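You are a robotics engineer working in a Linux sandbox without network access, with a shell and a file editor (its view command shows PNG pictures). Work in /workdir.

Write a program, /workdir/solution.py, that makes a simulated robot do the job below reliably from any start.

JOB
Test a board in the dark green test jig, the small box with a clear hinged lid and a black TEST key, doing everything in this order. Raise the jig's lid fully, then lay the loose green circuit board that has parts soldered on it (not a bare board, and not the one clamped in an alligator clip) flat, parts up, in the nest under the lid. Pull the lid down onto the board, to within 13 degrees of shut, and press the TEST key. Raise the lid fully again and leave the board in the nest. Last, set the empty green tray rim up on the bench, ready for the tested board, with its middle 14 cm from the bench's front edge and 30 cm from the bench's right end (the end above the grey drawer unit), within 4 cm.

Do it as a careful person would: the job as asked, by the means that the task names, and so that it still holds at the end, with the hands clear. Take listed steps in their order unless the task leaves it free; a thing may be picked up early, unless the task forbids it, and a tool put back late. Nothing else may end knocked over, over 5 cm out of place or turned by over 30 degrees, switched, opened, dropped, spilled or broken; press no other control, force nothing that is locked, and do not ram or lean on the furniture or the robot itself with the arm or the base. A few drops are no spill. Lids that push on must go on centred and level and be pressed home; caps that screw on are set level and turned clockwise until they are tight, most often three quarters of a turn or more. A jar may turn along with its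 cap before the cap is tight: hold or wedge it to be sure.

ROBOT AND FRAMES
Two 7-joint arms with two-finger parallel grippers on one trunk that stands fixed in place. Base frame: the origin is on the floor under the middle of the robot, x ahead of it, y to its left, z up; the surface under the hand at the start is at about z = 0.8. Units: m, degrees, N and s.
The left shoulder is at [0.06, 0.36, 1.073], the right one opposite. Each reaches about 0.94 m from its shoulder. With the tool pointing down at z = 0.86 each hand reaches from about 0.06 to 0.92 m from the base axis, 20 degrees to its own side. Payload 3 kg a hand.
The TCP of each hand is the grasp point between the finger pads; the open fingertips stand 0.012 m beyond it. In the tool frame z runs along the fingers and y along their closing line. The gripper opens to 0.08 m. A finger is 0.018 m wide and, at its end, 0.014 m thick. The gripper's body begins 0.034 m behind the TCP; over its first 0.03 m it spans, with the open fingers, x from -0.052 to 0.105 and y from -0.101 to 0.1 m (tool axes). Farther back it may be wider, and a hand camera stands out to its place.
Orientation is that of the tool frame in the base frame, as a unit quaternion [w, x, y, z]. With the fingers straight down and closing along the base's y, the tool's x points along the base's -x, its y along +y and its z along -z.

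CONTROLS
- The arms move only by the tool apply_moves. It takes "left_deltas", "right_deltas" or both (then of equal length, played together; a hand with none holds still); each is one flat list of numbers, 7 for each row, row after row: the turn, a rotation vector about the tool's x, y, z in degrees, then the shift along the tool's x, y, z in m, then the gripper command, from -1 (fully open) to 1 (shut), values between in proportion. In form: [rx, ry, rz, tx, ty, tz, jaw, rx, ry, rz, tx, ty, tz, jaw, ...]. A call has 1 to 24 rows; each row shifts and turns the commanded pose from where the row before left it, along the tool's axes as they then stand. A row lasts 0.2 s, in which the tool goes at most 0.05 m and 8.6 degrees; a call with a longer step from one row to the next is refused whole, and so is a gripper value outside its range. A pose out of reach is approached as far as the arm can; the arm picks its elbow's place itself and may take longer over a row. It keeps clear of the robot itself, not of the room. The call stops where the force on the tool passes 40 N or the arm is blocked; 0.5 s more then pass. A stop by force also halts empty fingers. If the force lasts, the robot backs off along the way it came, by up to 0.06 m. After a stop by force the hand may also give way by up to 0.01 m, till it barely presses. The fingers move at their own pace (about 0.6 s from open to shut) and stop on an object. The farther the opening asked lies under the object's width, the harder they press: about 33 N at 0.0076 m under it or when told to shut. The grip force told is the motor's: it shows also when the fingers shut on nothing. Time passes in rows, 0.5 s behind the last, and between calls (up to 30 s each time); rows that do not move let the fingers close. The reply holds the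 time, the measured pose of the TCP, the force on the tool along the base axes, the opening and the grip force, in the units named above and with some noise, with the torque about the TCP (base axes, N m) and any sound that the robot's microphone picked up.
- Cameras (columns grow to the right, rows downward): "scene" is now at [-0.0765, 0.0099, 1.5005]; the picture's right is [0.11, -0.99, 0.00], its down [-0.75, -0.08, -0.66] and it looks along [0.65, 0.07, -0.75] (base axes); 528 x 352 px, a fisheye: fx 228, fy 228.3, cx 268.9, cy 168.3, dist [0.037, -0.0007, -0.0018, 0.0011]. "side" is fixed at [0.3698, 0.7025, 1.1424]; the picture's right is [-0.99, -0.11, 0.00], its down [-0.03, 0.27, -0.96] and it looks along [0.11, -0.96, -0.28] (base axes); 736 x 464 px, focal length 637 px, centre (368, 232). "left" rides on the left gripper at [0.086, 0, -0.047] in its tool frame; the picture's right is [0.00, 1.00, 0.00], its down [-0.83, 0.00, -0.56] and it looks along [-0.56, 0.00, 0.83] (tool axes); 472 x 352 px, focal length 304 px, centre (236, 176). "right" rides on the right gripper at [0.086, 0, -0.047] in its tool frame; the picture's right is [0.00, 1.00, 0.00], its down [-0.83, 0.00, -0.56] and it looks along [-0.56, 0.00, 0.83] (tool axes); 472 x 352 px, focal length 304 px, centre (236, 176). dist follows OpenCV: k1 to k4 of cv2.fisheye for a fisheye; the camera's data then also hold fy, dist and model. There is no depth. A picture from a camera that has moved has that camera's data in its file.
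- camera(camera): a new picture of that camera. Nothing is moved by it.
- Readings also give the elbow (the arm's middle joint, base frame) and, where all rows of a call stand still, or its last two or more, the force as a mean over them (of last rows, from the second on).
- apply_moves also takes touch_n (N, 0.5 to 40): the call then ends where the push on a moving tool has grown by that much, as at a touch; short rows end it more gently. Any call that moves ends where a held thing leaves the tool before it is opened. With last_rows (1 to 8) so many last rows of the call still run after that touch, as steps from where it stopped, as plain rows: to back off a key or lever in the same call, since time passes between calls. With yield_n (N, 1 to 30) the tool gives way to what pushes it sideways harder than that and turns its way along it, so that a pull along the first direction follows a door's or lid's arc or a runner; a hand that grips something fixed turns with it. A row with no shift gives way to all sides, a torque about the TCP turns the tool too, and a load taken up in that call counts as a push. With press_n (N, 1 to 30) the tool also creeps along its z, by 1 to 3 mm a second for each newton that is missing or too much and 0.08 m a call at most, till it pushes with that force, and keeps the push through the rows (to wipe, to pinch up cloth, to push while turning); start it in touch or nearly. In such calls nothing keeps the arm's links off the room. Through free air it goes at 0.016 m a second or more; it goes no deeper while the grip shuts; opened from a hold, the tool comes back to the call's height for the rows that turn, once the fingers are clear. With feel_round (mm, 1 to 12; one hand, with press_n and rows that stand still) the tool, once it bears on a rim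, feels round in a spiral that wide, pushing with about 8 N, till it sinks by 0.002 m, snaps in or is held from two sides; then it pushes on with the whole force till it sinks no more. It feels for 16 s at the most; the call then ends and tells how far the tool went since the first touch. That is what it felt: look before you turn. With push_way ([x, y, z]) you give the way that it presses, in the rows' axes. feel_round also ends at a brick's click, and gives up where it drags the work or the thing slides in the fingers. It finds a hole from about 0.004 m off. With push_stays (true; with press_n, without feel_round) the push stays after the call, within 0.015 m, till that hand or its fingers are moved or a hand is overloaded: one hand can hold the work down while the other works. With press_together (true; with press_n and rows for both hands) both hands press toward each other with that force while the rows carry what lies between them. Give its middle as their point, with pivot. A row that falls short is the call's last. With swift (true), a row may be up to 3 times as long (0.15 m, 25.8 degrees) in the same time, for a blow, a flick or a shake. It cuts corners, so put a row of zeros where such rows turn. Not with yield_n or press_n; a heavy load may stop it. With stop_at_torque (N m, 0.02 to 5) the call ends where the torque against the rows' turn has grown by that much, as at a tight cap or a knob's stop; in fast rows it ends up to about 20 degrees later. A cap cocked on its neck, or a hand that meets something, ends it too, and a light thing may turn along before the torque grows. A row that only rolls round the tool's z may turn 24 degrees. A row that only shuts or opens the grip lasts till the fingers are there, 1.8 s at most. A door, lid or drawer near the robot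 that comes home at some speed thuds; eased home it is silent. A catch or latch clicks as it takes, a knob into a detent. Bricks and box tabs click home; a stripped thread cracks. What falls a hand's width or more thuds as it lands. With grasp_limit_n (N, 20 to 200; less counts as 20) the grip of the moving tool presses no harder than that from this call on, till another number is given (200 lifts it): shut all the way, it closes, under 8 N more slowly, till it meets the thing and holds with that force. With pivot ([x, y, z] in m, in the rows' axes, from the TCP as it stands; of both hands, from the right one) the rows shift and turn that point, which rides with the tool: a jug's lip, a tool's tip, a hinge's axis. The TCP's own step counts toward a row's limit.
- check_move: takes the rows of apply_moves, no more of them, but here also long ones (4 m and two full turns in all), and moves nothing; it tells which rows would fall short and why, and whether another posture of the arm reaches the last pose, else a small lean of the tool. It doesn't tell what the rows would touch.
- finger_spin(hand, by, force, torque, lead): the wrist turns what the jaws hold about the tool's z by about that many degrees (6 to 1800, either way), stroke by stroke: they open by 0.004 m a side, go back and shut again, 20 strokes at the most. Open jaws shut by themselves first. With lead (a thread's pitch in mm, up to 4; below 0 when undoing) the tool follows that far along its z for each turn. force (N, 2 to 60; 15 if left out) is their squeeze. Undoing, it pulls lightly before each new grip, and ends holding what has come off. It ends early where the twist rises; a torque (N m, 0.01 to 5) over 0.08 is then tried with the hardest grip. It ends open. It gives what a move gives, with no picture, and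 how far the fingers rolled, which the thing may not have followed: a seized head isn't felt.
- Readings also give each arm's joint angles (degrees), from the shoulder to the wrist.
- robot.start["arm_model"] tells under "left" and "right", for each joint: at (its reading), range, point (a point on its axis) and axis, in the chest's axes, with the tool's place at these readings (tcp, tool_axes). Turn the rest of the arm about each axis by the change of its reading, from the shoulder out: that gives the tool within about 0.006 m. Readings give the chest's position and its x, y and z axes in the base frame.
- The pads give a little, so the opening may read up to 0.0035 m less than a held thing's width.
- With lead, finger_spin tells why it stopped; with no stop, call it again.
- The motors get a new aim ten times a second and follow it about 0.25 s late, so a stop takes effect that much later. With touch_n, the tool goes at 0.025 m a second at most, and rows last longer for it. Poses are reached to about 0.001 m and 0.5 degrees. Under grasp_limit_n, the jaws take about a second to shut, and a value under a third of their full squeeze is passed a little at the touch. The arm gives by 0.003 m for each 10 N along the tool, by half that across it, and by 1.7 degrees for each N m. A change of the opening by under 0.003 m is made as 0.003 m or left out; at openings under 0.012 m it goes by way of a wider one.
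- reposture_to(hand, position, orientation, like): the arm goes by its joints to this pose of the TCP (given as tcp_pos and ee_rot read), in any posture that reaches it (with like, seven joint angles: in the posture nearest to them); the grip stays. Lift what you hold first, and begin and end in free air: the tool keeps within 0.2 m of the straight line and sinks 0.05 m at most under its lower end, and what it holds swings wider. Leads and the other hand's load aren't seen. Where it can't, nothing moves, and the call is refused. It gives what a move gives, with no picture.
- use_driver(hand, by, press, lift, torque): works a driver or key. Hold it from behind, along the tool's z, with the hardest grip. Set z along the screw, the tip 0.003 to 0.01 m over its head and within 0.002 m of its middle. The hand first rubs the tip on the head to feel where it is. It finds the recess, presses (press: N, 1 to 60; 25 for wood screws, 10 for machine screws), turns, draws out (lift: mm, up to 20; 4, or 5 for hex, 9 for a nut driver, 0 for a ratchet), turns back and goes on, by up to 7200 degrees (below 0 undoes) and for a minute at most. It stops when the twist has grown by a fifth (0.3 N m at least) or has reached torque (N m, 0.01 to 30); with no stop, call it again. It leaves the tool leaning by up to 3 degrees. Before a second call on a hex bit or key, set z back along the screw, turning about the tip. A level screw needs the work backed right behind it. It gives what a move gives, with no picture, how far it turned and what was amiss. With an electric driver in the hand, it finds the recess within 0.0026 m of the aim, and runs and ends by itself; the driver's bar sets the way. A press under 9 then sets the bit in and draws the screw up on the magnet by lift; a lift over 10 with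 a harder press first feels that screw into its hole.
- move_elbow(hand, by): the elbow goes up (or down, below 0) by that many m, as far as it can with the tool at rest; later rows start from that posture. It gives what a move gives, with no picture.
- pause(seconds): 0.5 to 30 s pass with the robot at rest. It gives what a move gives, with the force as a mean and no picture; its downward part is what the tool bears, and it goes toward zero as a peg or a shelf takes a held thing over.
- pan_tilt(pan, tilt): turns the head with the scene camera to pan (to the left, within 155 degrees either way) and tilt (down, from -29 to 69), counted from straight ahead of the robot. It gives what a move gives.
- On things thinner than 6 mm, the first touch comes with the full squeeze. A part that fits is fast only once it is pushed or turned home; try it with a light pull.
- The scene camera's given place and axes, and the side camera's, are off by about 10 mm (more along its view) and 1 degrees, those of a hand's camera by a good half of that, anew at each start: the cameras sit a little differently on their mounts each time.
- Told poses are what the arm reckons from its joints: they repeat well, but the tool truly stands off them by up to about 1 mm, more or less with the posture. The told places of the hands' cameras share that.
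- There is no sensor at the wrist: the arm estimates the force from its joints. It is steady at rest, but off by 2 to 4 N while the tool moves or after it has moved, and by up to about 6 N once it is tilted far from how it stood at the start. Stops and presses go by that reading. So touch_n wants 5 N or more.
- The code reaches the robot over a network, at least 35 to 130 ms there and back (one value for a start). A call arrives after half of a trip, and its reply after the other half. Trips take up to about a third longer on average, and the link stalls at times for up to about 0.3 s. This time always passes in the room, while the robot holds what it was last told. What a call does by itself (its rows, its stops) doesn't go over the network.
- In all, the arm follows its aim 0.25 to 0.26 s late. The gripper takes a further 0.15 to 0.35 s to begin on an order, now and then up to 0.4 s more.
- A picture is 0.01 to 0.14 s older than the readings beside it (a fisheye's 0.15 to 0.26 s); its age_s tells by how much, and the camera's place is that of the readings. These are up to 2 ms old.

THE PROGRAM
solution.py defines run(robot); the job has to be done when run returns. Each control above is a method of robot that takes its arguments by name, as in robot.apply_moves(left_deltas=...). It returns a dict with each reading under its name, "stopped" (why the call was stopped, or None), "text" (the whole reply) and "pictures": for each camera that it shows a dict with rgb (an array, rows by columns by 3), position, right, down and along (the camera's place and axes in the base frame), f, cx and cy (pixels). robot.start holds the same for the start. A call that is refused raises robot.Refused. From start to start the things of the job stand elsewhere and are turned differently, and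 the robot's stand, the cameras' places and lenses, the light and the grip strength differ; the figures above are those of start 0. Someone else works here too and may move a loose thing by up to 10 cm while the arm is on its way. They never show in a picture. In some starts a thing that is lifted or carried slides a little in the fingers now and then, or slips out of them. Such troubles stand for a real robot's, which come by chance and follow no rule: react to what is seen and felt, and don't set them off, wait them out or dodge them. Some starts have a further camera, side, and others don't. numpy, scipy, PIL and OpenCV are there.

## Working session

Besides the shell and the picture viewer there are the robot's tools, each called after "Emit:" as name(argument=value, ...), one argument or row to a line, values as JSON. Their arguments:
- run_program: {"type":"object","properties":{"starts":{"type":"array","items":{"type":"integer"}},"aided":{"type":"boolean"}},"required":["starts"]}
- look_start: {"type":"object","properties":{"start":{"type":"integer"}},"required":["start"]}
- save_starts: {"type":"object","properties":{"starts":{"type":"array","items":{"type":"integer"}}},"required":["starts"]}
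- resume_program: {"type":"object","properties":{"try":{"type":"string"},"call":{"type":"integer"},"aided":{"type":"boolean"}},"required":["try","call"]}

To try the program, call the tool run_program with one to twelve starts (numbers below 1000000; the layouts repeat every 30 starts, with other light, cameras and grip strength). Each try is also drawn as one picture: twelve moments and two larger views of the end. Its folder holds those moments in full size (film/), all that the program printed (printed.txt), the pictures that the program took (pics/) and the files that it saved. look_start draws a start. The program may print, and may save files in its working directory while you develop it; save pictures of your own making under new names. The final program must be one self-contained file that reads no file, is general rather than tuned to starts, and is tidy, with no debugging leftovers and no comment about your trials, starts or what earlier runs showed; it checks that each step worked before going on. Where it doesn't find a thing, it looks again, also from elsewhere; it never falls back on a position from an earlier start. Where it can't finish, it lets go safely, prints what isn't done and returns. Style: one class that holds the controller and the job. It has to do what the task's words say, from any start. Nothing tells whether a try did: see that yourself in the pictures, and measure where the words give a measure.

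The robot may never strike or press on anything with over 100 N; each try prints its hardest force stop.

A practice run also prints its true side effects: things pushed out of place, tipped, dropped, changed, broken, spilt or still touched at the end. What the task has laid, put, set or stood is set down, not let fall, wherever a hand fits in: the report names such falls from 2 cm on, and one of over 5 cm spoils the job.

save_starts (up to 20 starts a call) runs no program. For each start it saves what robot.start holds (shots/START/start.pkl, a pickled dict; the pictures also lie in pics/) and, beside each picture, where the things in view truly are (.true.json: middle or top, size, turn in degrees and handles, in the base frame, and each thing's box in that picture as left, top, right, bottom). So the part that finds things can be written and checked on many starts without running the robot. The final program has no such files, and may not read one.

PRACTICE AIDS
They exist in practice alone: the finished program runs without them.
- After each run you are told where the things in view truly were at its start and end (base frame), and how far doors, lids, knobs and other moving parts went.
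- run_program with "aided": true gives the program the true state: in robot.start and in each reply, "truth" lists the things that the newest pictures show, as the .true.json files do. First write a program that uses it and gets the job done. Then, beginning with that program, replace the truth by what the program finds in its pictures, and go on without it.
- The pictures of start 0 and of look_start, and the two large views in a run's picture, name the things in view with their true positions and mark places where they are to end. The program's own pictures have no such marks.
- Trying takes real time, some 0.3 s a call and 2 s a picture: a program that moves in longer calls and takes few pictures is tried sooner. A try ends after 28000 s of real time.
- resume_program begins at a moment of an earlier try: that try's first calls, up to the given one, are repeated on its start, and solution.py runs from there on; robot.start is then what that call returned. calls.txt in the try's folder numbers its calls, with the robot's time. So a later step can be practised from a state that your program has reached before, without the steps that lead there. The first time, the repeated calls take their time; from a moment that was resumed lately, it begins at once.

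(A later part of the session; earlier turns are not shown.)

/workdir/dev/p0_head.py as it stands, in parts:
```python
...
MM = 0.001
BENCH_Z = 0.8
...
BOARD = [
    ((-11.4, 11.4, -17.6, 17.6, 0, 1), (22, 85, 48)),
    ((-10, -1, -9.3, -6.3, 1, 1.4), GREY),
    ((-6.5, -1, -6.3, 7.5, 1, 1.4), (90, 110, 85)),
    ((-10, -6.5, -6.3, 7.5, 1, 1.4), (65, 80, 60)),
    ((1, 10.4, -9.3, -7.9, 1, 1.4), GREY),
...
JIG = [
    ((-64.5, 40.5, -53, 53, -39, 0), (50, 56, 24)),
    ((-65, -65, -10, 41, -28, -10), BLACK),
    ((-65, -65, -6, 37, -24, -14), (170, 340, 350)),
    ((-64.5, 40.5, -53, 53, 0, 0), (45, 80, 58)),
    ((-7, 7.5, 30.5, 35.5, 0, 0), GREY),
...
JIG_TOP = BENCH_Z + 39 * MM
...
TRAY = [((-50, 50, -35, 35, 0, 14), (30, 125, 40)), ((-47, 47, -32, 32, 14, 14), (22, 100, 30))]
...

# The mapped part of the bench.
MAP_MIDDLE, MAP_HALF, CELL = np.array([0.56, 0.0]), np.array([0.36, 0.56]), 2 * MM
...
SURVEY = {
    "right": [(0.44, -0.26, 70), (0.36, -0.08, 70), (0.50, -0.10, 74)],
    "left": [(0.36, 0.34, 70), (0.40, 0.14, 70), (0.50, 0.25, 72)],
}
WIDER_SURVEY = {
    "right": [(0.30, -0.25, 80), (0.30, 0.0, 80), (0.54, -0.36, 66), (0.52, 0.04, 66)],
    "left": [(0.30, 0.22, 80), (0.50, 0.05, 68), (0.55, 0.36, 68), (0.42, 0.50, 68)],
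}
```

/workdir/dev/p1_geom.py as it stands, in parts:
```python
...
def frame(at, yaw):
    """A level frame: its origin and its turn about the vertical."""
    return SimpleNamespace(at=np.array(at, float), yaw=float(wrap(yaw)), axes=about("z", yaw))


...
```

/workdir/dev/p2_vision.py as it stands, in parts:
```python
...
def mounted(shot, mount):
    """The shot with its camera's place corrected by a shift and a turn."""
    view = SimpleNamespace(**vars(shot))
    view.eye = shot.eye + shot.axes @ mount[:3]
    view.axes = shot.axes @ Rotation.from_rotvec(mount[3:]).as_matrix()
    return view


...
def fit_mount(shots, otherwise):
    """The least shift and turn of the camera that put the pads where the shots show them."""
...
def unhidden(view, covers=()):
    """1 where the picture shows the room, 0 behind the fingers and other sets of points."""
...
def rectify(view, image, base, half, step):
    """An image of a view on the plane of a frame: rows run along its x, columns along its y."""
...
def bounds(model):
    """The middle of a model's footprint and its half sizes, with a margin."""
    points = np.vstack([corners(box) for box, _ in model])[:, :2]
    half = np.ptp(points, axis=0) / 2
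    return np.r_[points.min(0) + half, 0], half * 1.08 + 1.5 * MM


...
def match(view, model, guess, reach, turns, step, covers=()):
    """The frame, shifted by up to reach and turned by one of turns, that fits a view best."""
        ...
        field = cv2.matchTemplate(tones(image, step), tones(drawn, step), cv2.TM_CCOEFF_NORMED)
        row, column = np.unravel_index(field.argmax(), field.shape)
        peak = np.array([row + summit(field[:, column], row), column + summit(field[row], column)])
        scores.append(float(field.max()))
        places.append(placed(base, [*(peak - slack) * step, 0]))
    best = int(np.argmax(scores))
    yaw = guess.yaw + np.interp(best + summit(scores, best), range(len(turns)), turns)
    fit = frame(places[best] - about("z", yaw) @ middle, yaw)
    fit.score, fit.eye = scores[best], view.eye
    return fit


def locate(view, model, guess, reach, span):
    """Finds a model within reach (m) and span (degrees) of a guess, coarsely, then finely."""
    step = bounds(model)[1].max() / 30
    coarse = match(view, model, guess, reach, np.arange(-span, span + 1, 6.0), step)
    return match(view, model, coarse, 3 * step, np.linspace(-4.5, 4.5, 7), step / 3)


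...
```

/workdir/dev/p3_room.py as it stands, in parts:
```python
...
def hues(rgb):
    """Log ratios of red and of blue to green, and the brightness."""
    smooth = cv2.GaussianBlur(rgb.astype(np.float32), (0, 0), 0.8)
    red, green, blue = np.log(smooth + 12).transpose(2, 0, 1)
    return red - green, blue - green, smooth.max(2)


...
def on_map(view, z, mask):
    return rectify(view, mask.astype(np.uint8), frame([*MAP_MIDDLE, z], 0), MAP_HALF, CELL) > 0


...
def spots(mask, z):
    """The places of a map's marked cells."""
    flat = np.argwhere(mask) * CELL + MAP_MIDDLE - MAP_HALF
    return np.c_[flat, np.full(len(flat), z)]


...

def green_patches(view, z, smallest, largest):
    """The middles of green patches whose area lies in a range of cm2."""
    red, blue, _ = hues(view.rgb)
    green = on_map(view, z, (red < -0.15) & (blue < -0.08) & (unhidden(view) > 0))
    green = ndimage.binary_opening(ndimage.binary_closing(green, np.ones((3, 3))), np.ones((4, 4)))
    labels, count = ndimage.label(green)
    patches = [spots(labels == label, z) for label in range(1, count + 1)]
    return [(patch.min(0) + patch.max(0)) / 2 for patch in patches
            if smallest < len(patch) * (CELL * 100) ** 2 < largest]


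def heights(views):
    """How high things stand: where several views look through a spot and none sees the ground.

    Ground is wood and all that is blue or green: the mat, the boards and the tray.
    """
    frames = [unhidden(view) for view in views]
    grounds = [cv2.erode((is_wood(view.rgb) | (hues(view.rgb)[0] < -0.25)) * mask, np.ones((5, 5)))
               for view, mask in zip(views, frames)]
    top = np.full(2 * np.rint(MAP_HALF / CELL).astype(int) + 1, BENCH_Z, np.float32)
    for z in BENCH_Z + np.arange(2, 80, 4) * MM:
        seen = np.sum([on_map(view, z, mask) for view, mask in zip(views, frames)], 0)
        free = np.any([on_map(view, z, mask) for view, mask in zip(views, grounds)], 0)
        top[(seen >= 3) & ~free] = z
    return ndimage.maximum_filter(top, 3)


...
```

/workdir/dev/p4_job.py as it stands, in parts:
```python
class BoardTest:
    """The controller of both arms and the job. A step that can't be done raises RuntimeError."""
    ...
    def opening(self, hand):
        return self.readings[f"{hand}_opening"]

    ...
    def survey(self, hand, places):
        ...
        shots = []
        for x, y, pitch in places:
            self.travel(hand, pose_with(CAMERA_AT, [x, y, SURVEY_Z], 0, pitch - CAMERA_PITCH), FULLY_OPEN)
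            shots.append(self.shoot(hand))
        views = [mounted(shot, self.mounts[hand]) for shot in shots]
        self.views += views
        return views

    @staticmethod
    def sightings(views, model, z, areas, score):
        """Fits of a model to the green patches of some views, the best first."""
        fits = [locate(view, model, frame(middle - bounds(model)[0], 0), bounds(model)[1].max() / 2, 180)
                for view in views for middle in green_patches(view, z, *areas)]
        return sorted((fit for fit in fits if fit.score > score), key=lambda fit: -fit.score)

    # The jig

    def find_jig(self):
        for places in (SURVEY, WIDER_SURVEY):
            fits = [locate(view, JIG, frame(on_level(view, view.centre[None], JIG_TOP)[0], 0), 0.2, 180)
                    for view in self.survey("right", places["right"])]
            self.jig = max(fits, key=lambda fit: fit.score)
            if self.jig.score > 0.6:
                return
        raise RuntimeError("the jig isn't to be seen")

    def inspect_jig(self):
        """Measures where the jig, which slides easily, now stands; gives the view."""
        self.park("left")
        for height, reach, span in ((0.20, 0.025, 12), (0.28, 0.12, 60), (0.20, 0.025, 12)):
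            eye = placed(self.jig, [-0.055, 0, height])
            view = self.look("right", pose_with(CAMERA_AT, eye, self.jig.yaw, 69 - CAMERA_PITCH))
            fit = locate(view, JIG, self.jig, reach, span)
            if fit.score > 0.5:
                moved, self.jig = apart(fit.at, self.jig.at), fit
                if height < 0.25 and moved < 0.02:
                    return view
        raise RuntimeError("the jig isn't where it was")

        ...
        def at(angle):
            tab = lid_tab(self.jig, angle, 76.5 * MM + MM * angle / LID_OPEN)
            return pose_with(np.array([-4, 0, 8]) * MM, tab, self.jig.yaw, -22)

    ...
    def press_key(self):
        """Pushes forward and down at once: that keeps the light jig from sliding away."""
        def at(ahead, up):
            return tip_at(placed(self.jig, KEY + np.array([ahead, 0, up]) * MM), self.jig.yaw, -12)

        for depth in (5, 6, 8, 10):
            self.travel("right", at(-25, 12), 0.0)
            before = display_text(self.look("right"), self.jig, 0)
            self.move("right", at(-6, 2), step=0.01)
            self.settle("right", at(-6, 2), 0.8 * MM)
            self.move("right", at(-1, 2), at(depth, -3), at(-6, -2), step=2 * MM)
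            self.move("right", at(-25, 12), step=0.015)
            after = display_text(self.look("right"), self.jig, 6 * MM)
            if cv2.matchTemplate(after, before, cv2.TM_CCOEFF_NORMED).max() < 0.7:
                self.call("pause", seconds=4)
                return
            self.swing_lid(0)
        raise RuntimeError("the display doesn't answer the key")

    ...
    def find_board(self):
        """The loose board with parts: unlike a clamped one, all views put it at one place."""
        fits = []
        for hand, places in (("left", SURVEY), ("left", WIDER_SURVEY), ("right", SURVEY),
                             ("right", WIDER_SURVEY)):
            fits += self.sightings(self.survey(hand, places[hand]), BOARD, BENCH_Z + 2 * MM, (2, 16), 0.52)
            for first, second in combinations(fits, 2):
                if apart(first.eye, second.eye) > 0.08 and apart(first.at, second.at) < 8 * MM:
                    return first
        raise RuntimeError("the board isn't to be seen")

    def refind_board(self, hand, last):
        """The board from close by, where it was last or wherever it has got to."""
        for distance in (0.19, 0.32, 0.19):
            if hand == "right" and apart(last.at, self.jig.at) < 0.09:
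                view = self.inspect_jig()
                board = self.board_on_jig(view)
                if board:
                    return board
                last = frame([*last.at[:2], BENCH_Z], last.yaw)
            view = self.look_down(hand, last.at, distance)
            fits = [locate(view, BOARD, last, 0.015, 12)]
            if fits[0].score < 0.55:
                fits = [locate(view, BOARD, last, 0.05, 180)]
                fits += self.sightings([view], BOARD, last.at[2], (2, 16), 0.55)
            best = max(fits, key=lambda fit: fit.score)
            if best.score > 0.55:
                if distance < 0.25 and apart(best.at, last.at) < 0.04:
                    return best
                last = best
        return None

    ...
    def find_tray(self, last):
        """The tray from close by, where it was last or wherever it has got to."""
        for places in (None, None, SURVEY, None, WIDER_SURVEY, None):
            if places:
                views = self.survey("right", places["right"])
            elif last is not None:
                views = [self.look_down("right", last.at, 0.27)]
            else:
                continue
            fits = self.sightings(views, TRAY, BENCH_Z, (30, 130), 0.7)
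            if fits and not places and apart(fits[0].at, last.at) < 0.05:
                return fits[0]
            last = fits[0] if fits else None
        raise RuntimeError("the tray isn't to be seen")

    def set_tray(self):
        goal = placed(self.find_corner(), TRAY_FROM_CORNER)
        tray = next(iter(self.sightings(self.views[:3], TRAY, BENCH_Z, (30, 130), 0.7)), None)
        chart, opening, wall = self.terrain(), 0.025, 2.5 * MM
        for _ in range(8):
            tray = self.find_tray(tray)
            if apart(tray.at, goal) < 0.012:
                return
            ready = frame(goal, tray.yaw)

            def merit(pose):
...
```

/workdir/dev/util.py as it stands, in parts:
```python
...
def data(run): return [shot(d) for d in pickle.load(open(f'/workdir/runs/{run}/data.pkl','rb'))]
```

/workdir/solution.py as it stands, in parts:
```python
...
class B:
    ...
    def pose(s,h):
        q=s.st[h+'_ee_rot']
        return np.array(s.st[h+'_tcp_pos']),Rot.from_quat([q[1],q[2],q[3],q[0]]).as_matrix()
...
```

View /workdir/v/a.png

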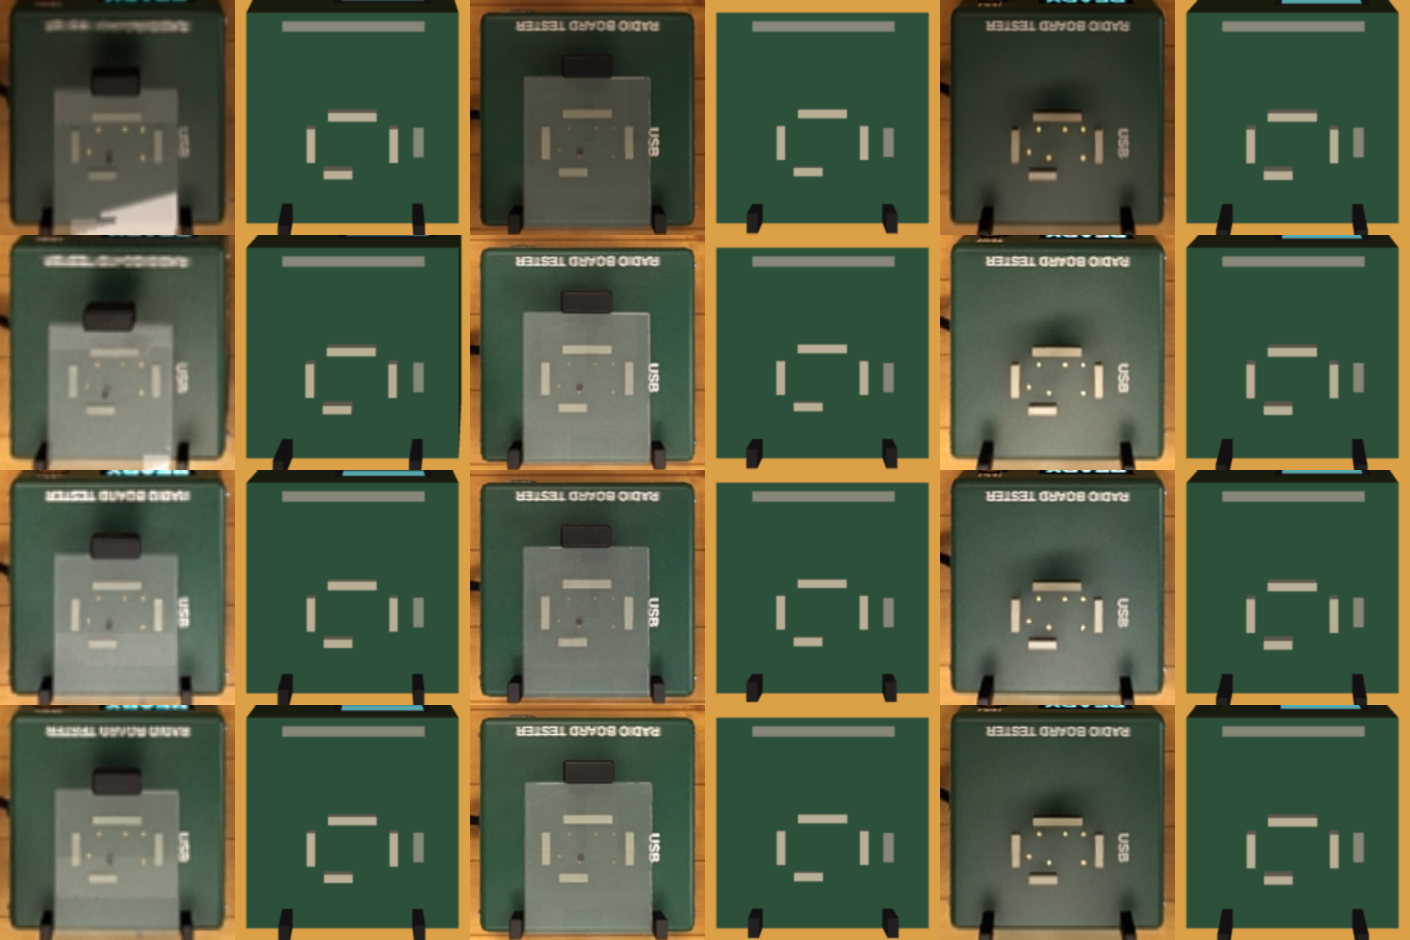

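```bash
cd /workdir; python - <<'E'
p='dev/p3_room.py'; s=open(p).read()
old=s[s.index("def green_patches("):s.index("def heights")]
new='''def sightings(views, kind):
    """Fits of a kind of thing to the greenish patches of some views, the best first."""
    fits = []
    middle, half = bounds(kind.model)
    for view in views:
        red, blue, _ = hues(view.rgb)
        green = on_map(view, kind.z, (red < kind.hues[0]) & (blue < kind.hues[1]) & (unhidden(view) > 0))
        green = ndimage.binary_opening(ndimage.binary_closing(green, np.ones((3, 3))), np.ones((4, 4)))
        labels, count = ndimage.label(green)
        for patch in (spots(labels == label, kind.z) for label in range(1, count + 1)):
            if kind.cm2[0] < len(patch) * (CELL * 100) ** 2 < kind.cm2[1]:
                guess = frame((patch.min(0) + patch.max(0)) / 2 - middle, 0)
                fits.append(locate(view, kind.model, guess, 0.7 * half.max(), 180))
    return sorted((fit for fit in fits if fit.score > kind.score), key=lambda fit: -fit.score)


'''
s=s.replace(old,new); open(p,'w').write(s)
p='dev/p0_head.py'; s=open(p).read()
s=s.replace('''# The mapped part''','''# What to search for: the level it is drawn on, the most red and blue that it has against green
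# (log ratios), the area of such a patch, and the least score of a match.
A_JIG = SimpleNamespace(model=JIG, z=JIG_TOP, hues=(-0.03, 1), cm2=(10, 250), score=0.58)
A_BOARD = SimpleNamespace(model=BOARD, z=BENCH_Z + 2 * MM, hues=(-0.15, -0.08), cm2=(2, 16), score=0.54)
A_TRAY = SimpleNamespace(model=TRAY, z=BENCH_Z, hues=(-0.15, -0.08), cm2=(30, 130), score=0.65)

# The mapped part''')
open(p,'w').write(s)
p='dev/p4_job.py'; s=open(p).read()
old=s[s.index("    @staticmethod"):s.index("    # The jig")]
s=s.replace(old,'')
old=s[s.index("    def find_jig(self):"):s.index("    def inspect_jig")]
new='''    def find_jig(self):
        for places in (SURVEY, WIDER_SURVEY):
            fits = sightings(self.survey("right", places["right"]), A_JIG)
            if fits:
                self.jig = fits[0]
                return
        raise RuntimeError("the jig isn't to be seen")

'''
s=s.replace(old,new)
s=s.replace("self.sightings(self.survey(hand, places[hand]), BOARD, BENCH_Z + 2 * MM, (2, 16), 0.52)","sightings(self.survey(hand, places[hand]), A_BOARD)")
s=s.replace("self.sightings([view], BOARD, last.at[2], (2, 16), 0.55)","sightings([view], A_BOARD)")
s=s.replace("self.sightings(views, TRAY, BENCH_Z, (30, 130), 0.7)","sightings(views, A_TRAY)")
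s=s.replace("self.sightings(self.views[:3], TRAY, BENCH_Z, (30, 130), 0.7)","sightings(self.views[:3], A_TRAY)")
s=s.replace(".max() < 0.7:",".max() < 0.75:")
open(p,'w').write(s)
E
cat > c11.py <<'E'
from dev.util import *
globals().update(lib())
import time
A_JIG.score=0.3
for s in (1,2,8,11,14,20):
    D=data(f'011_start{s}')
    m=fit_mount(D[1:5],None); V=[mounted(d,m) for d in D]
    f=lambda F:[(*np.round(x.at[:2],3).tolist(),round(x.yaw),round(x.score,2)) for x in F]
    t=time.time()
    print(s,D[6].truth['test jig nest']['top'],f(sightings(V[2:5],A_JIG)),round(time.time()-t,1))
E
python c11.py
```

```text
1 [0.696, -0.11, 0.841] [(0.698, -0.111, 0, 0.87), (0.739, 0.13, -91, 0.78), (0.697, -0.11, 0, 0.62), (0.497, -0.065, -22, 0.51), (0.675, -0.11, 0, 0.44), (0.675, -0.11, 0, 0.44), (0.675, -0.11, 1, 0.44), (0.507, -0.049, -53, 0.38), (0.49, -0.051, -50, 0.33)] 4.7
2 [0.646, -0.06, 0.841] [(0.644, -0.058, 1, 0.67), (0.643, -0.059, -2, 0.63), (0.643, -0.057, 0, 0.56), (0.459, -0.011, 178, 0.34), (0.449, -0.009, 180, 0.31)] 2.1
8 [0.696, -0.16, 0.841] [(0.697, -0.16, -1, 0.75), (0.695, -0.16, 0, 0.65), (0.669, -0.158, 177, 0.57), (0.612, 0.201, 124, 0.53), (0.522, -0.09, -73, 0.35), (0.509, -0.024, 24, 0.34), (0.497, -0.066, -157, 0.33)] 3.6
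11 [0.596, -0.11, 0.841] [(0.595, -0.109, 0, 0.74), (0.595, -0.109, 0, 0.72), (0.595, -0.108, 0, 0.64), (0.721, 0.199, 94, 0.64), (0.424, -0.01, -21, 0.33), (0.466, -0.02, 5, 0.31)] 2.7
14 [0.646, -0.11, 0.841] [(0.646, -0.109, 0, 0.84), (0.444, -0.034, 10, 0.79), (0.645, -0.109, 0, 0.71), (0.645, -0.109, 0, 0.59), (0.599, 0.178, -94, 0.51), (0.435, -0.022, 101, 0.5), (0.425, -0.063, -168, 0.32)] 2.5
20 [0.646, -0.11, 0.841] [(0.645, -0.112, 0, 0.8), (0.646, -0.111, 0, 0.73), (0.574, 0.205, 138, 0.64), (0.645, -0.111, 0, 0.62), (0.479, -0.017, 7, 0.36), (0.453, -0.051, -174, 0.32)] 2.1
```

```bash
cd /workdir; python - <<'E'
p='dev/p2_vision.py'; s=open(p).read()
s=s.replace('''    fit.score, fit.eye = scores[best], view.eye
''','''    fit.score, fit.eye = scores[best], view.eye
    fit.seen = rectify(view, mask, frame(places[best], yaw), half, step).mean()
''')
open(p,'w').write(s)
p='dev/p3_room.py'; s=open(p).read()
s=s.replace('''    return sorted((fit for fit in fits if fit.score > kind.score), key=lambda fit: -fit.score)
''','''    fits = [fit for fit in fits if fit.score > kind.score and fit.seen > 0.9]
    return sorted(fits, key=lambda fit: -fit.score)
''')
open(p,'w').write(s)
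E
python c11.py
cat > dev/z_debug.py <<'E'


# ---- development wrapper ----
import pickle, sys, functools, time as _time
np.set_printoptions(precision=4, suppress=True, linewidth=200)
_LOG = None
def _log(*a):
    print(*a, file=_LOG, flush=True)
def _fmt(x):
    if isinstance(x, SimpleNamespace):
        if hasattr(x, "rgb"): return "view"
        if hasattr(x, "way"): return f"grasp{x.way} {getattr(x,'hand','')} direct={getattr(x,'direct','')} goal={_fmt(getattr(x,'goal',None))}"
        if hasattr(x, "yaw"): return f"<{x.at[0]:.4f} {x.at[1]:.4f} {x.at[2]:.4f} y{x.yaw:.1f}" + (f" s{x.score:.2f}" if hasattr(x, "score") else "") + ">"
    if isinstance(x, np.ndarray): return "arr" if x.size > 7 else str(np.round(x, 4))
    if isinstance(x, (list, tuple)): return "[" + ",".join(_fmt(i) for i in x[:5]) + "]"
    if isinstance(x, float): return f"{x:.4f}"
    if isinstance(x, dict): return "{}"
    return str(x)[:60]
_TRUTH = {}
_DATA = []
_DEPTH = [0]
_SELF = []
def _truth():
    out = []
    for n, k in (("finished circuit board", "B"), ("test jig nest", "N"), ("test jig lid", "L"), ("green pass tray", "T")):
        t = _TRUTH.get(n)
        if t and t.get("_fresh"):
            p = t.get("centre") or t.get("top")
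            out.append(f"{k}=" + (f"{t.get('now')}" if k == "L" else f"{p} y{t.get('yaw','')} t{t.get('tilt','')}"))
    return " ".join(out)
def _trace(owner, name, is_method=True):
    f = getattr(owner, name) if is_method else owner[name]
    @functools.wraps(f)
    def g(*a, **k):
        args = a[1:] if is_method else ()
        if is_method: _log("  " * _DEPTH[0] + f"> {name} " + " ".join(_fmt(x) for x in args))
        _DEPTH[0] += 1
        try:
            r = f(*a, **k)
        finally:
            _DEPTH[0] -= 1
        if r is not None or not is_method or name in ("pick_board", "refind_board", "touch_down", "board_on_jig"):
            _log("  " * _DEPTH[0] + f"< {name} {_fmt(r)}")
        return r
    if is_method: setattr(owner, name, g)
    else: owner[name] = g
for _n in ("find_jig inspect_jig swing_lid press_key board_on_jig find_board refind_board map_room plan_grasp pick_board "
           "carry put_board seat_board find_corner find_tray set_tray touch_down withdraw reopen_jig release").split():
    if hasattr(BoardTest, _n): _trace(BoardTest, _n)
for _n in "sightings lid_angle triangulate bench_corner".split():
    _trace(globals(), _n, False)
_match = match
def match(view, model, guess, reach, turns, step, covers=()):
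    r = _match(view, model, guess, reach, turns, step, covers)
    if len(turns) == 1: _log("  " * _DEPTH[0] + f"  match1 {len(model)} {_fmt(r)} d={np.round((r.at-guess.at)[:2]*1000,1)}")
    return r
_call = BoardTest.call
_N = [0]
def call(self, control, **k):
    r = _call(self, control, **k)
    _N[0] += 1
    for t in _TRUTH.values(): t["_fresh"] = False
    for t in r.get("truth") or []:
        if isinstance(t, dict): _TRUTH[t["name"]] = dict(t, _fresh=True)
    if control == "camera":
        _log("  " * _DEPTH[0] + f"  #{_N[0]} cam {k['camera']} i={len(_DATA)} {_truth()}")
    else:
        h = k.get("hand") or ("left" if "left_deltas" in k else "right")
        extra = [l for l in r["text"].split("\n") if l.split(":")[0] not in r and "truth" not in l and len(l) < 200]
        p = self.pose(h)
        opts = {a: b for a, b in k.items() if a in ("touch_n", "grasp_limit_n", "press_n", "yield_n")}
        _log("  " * _DEPTH[0] + f"  #{_N[0]} t{r.get('clock',0):.0f} {control[:5]} {h[0]} {p[0]:.4f} {p[1]:.4f} {p[2]:.4f} {np.round(p[3:]).astype(int)} o{self.opening(h)*1000:.1f}/{self.readings[h+'_finger_force']:.0f} "
             f"F{np.round(self.readings[h+'_ft_force']).astype(int)} q{np.round(self.readings[h+'_joint angles']).astype(int)} {opts or ''} {('STOP ' + str(r['stopped'])[:90]) if r['stopped'] else ''} {extra or ''} {r.get('sound','')}")
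    return r
BoardTest.call = call
_shoot = BoardTest.shoot
def shoot(self, hand, reply=None):
    s = _shoot(self, hand, reply)
    _DATA.append(SimpleNamespace(**vars(s), hand=hand, mount=self.mounts[hand].copy(), jig=getattr(self, "jig", None), truth={n: dict(t) for n, t in _TRUTH.items()}))
    return s
BoardTest.shoot = shoot
_reach = BoardTest.in_reach
def in_reach(self, hand, *way):
    r = _reach(self, hand, *way); _N[0] += 1
    if not r: _log("  " * _DEPTH[0] + f"  out of reach {hand} {_fmt(way[-1])}")
    return r
BoardTest.in_reach = in_reach
def run(robot):
    global _LOG
    _LOG = open("log.txt", "w")
    job = BoardTest(robot)
    try:
        job.run()
    finally:
        _log("mounts", {h: np.round(m * 1000, 1) for h, m in job.mounts.items()}, "cpu", _time.process_time())
        pickle.dump(dict(shots=_DATA, room=job.room, bare=job.bare), open("data.pkl", "wb"))
E
cat > build.sh <<'E'
#!/bin/bash
cd /workdir
if [ "$1" = final ]; then cat dev/p[0-9]*.py > solution.py; else cat dev/p[0-9]*.py dev/z_debug.py > solution.py; fi
python -c "import ast;ast.parse(open('/workdir/solution.py').read())" && python -c "import runpy;runpy.run_path('/workdir/solution.py')" && echo built
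E
chmod +x build.sh; ./build.sh
```

```text
1 [0.696, -0.11, 0.841] [(0.697, -0.11, 0, 0.62), (0.675, -0.11, 0, 0.44), (0.675, -0.11, 0, 0.44), (0.675, -0.11, 1, 0.44), (0.507, -0.049, -53, 0.38), (0.49, -0.051, -50, 0.33)] 4.8
2 [0.646, -0.06, 0.841] [(0.644, -0.058, 1, 0.67), (0.643, -0.057, 0, 0.56), (0.459, -0.011, 178, 0.34), (0.449, -0.009, 180, 0.31)] 2.3
8 [0.696, -0.16, 0.841] [(0.695, -0.16, 0, 0.65), (0.509, -0.024, 24, 0.34), (0.497, -0.066, -157, 0.33)] 2.4
11 [0.596, -0.11, 0.841] [(0.595, -0.109, 0, 0.74), (0.595, -0.109, 0, 0.72), (0.595, -0.108, 0, 0.64), (0.424, -0.01, -21, 0.33)] 2.8
14 [0.646, -0.11, 0.841] [(0.645, -0.109, 0, 0.71), (0.645, -0.109, 0, 0.59), (0.425, -0.063, -168, 0.32)] 4.1
20 [0.646, -0.11, 0.841] [(0.646, -0.111, 0, 0.73), (0.645, -0.111, 0, 0.62), (0.453, -0.051, -174, 0.32)] 3.6
built
```

```bash
cd /workdir; sed -i 's/cm2=(10, 250), score=0.58/cm2=(10, 250), score=0.55/' dev/p0_head.py; ./build.sh
```

```text
built
```

Emit:
run_program(
  starts=[1],
  aided=true,
)

```text
start 1: the program ran to its end; ended at 231 s after 138 calls; force stops 1, the hardest at 40 N; side effects: none; picture: runs/012_start1/film.png
truly, at the start (base frame, m): test jig lid middle [0.695, -0.11, 0.851], turned to -0.0 degrees (shut 0.0, open 100.0); finished circuit board middle [0.69, 0.2, 0.805], turned -90.0 degrees; test jig nest top [0.696, -0.11, 0.841], turned -90.0 degrees; test key middle [0.63, -0.145, 0.822], slid to -0.0 (shut 0.0, open 0.002); green pass tray middle [0.483, -0.049, 0.807], turned -53.0 degrees; workbench middle [0.8, 0.4, 0.4], turned -90.0 degrees; hot plate switch middle [0.642, 0.042, 0.83], turned to -12.0 degrees (shut -12.0, open 12.0); antistatic brush middle [0.618, 0.085, 0.808],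 turned -90.0 degrees; reflow hot plate middle [0.71, 0.08, 0.836], turned -90.0 degrees; board test jig plug middle [0.685, -0.388, 0.838], turned 180.0 degrees; alligator clip lever middle [0.726, 0.288, 0.863], turned to -0.1 degrees (shut 0.0, open 22.0); alligator clip middle [0.734, 0.288, 0.86], turned to 0.0 degrees (shut 0.0, open 90.0); board test jig cord middle [0.685, -0.265, 0.818]; reflow hot plate plug middle [0.795, -0.388, 0.838], turned 180.0 degrees; tweezers middle [0.667, 0.335, 0.804], turned -90.0 degrees; tweezers arm middle [0.669, 0.334, 0.807], turned to -0.0 degrees (shut 0.0, open 2.0)
truly, at the end (base frame, m): test jig lid middle [0.76, -0.107, 0.887], turned to 98.2 degrees (shut 0.0, open 100.0); finished circuit board middle [0.718, -0.109, 0.843], turned -86.0 degrees; test jig nest top [0.718, -0.11, 0.841], turned -86.0 degrees; test key middle [0.654, -0.149, 0.822], slid to -0.0 (shut 0.0, open 0.002); green pass tray middle [0.487, -0.147, 0.807], turned -53.0 degrees; workbench middle [0.8, 0.4, 0.4], turned -90.0 degrees; soldering iron middle [0.677, 0.458, 0.939], turned 4.0 degrees; iron rest middle [0.707, 0.502, 0.899], turned -90.0 degrees; board test jig plug middle [0.685, -0.388, 0.838], turned 180.0 degrees; solder paste syringe middle [0.7, 0.322, 0.815], turned -90.0 degrees; helping hands bar middle [0.756, 0.348, 0.867], turned to 0.0 degrees (shut 0.0, open 35.0); alligator clip lever middle [0.726, 0.288, 0.863], turned to -0.1 degrees (shut 0.0, open 22.0)
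truly, parts that move: test jig lid turns from 0 (shut) to 100 (open) degrees: -0 at the start, -0 to 100 on the way, 98.2 at the end; test key slides from 0 (shut) to 2 (open) mm: -0 at the start, -0 to -0 on the way, -0 at the end; hot plate switch turns from -12 (shut) to 12 (open) degrees: -12 at the start, -12 to -12 on the way, -12 at the end; alligator clip lever turns from 0 (shut) to 22 (open) degrees: -0.1 at the start, -0.1 to -0.1 on the way, -0.1 at the end; alligator clip turns from 0 (shut) to 90 (open) degrees: 0 at the start, 0 to 0 on the way, 0 at the end; tweezers arm turns from 0 (shut) to 2 (open) degrees: -0 at the start, -0 to -0 on the way, -0 at the end; alligator clip lever turns from -3 (shut) to 22 (open) degrees: -0.2 at the start, -0.2 to -0.2 on the way, -0.2 at the end; cleaner start key slides from 0 (shut) to 2 (open) mm: -0 at the start, -0 to -0 on the way, -0 at the end
The board is tested and lies in the open jig; the tray stands ready.
```

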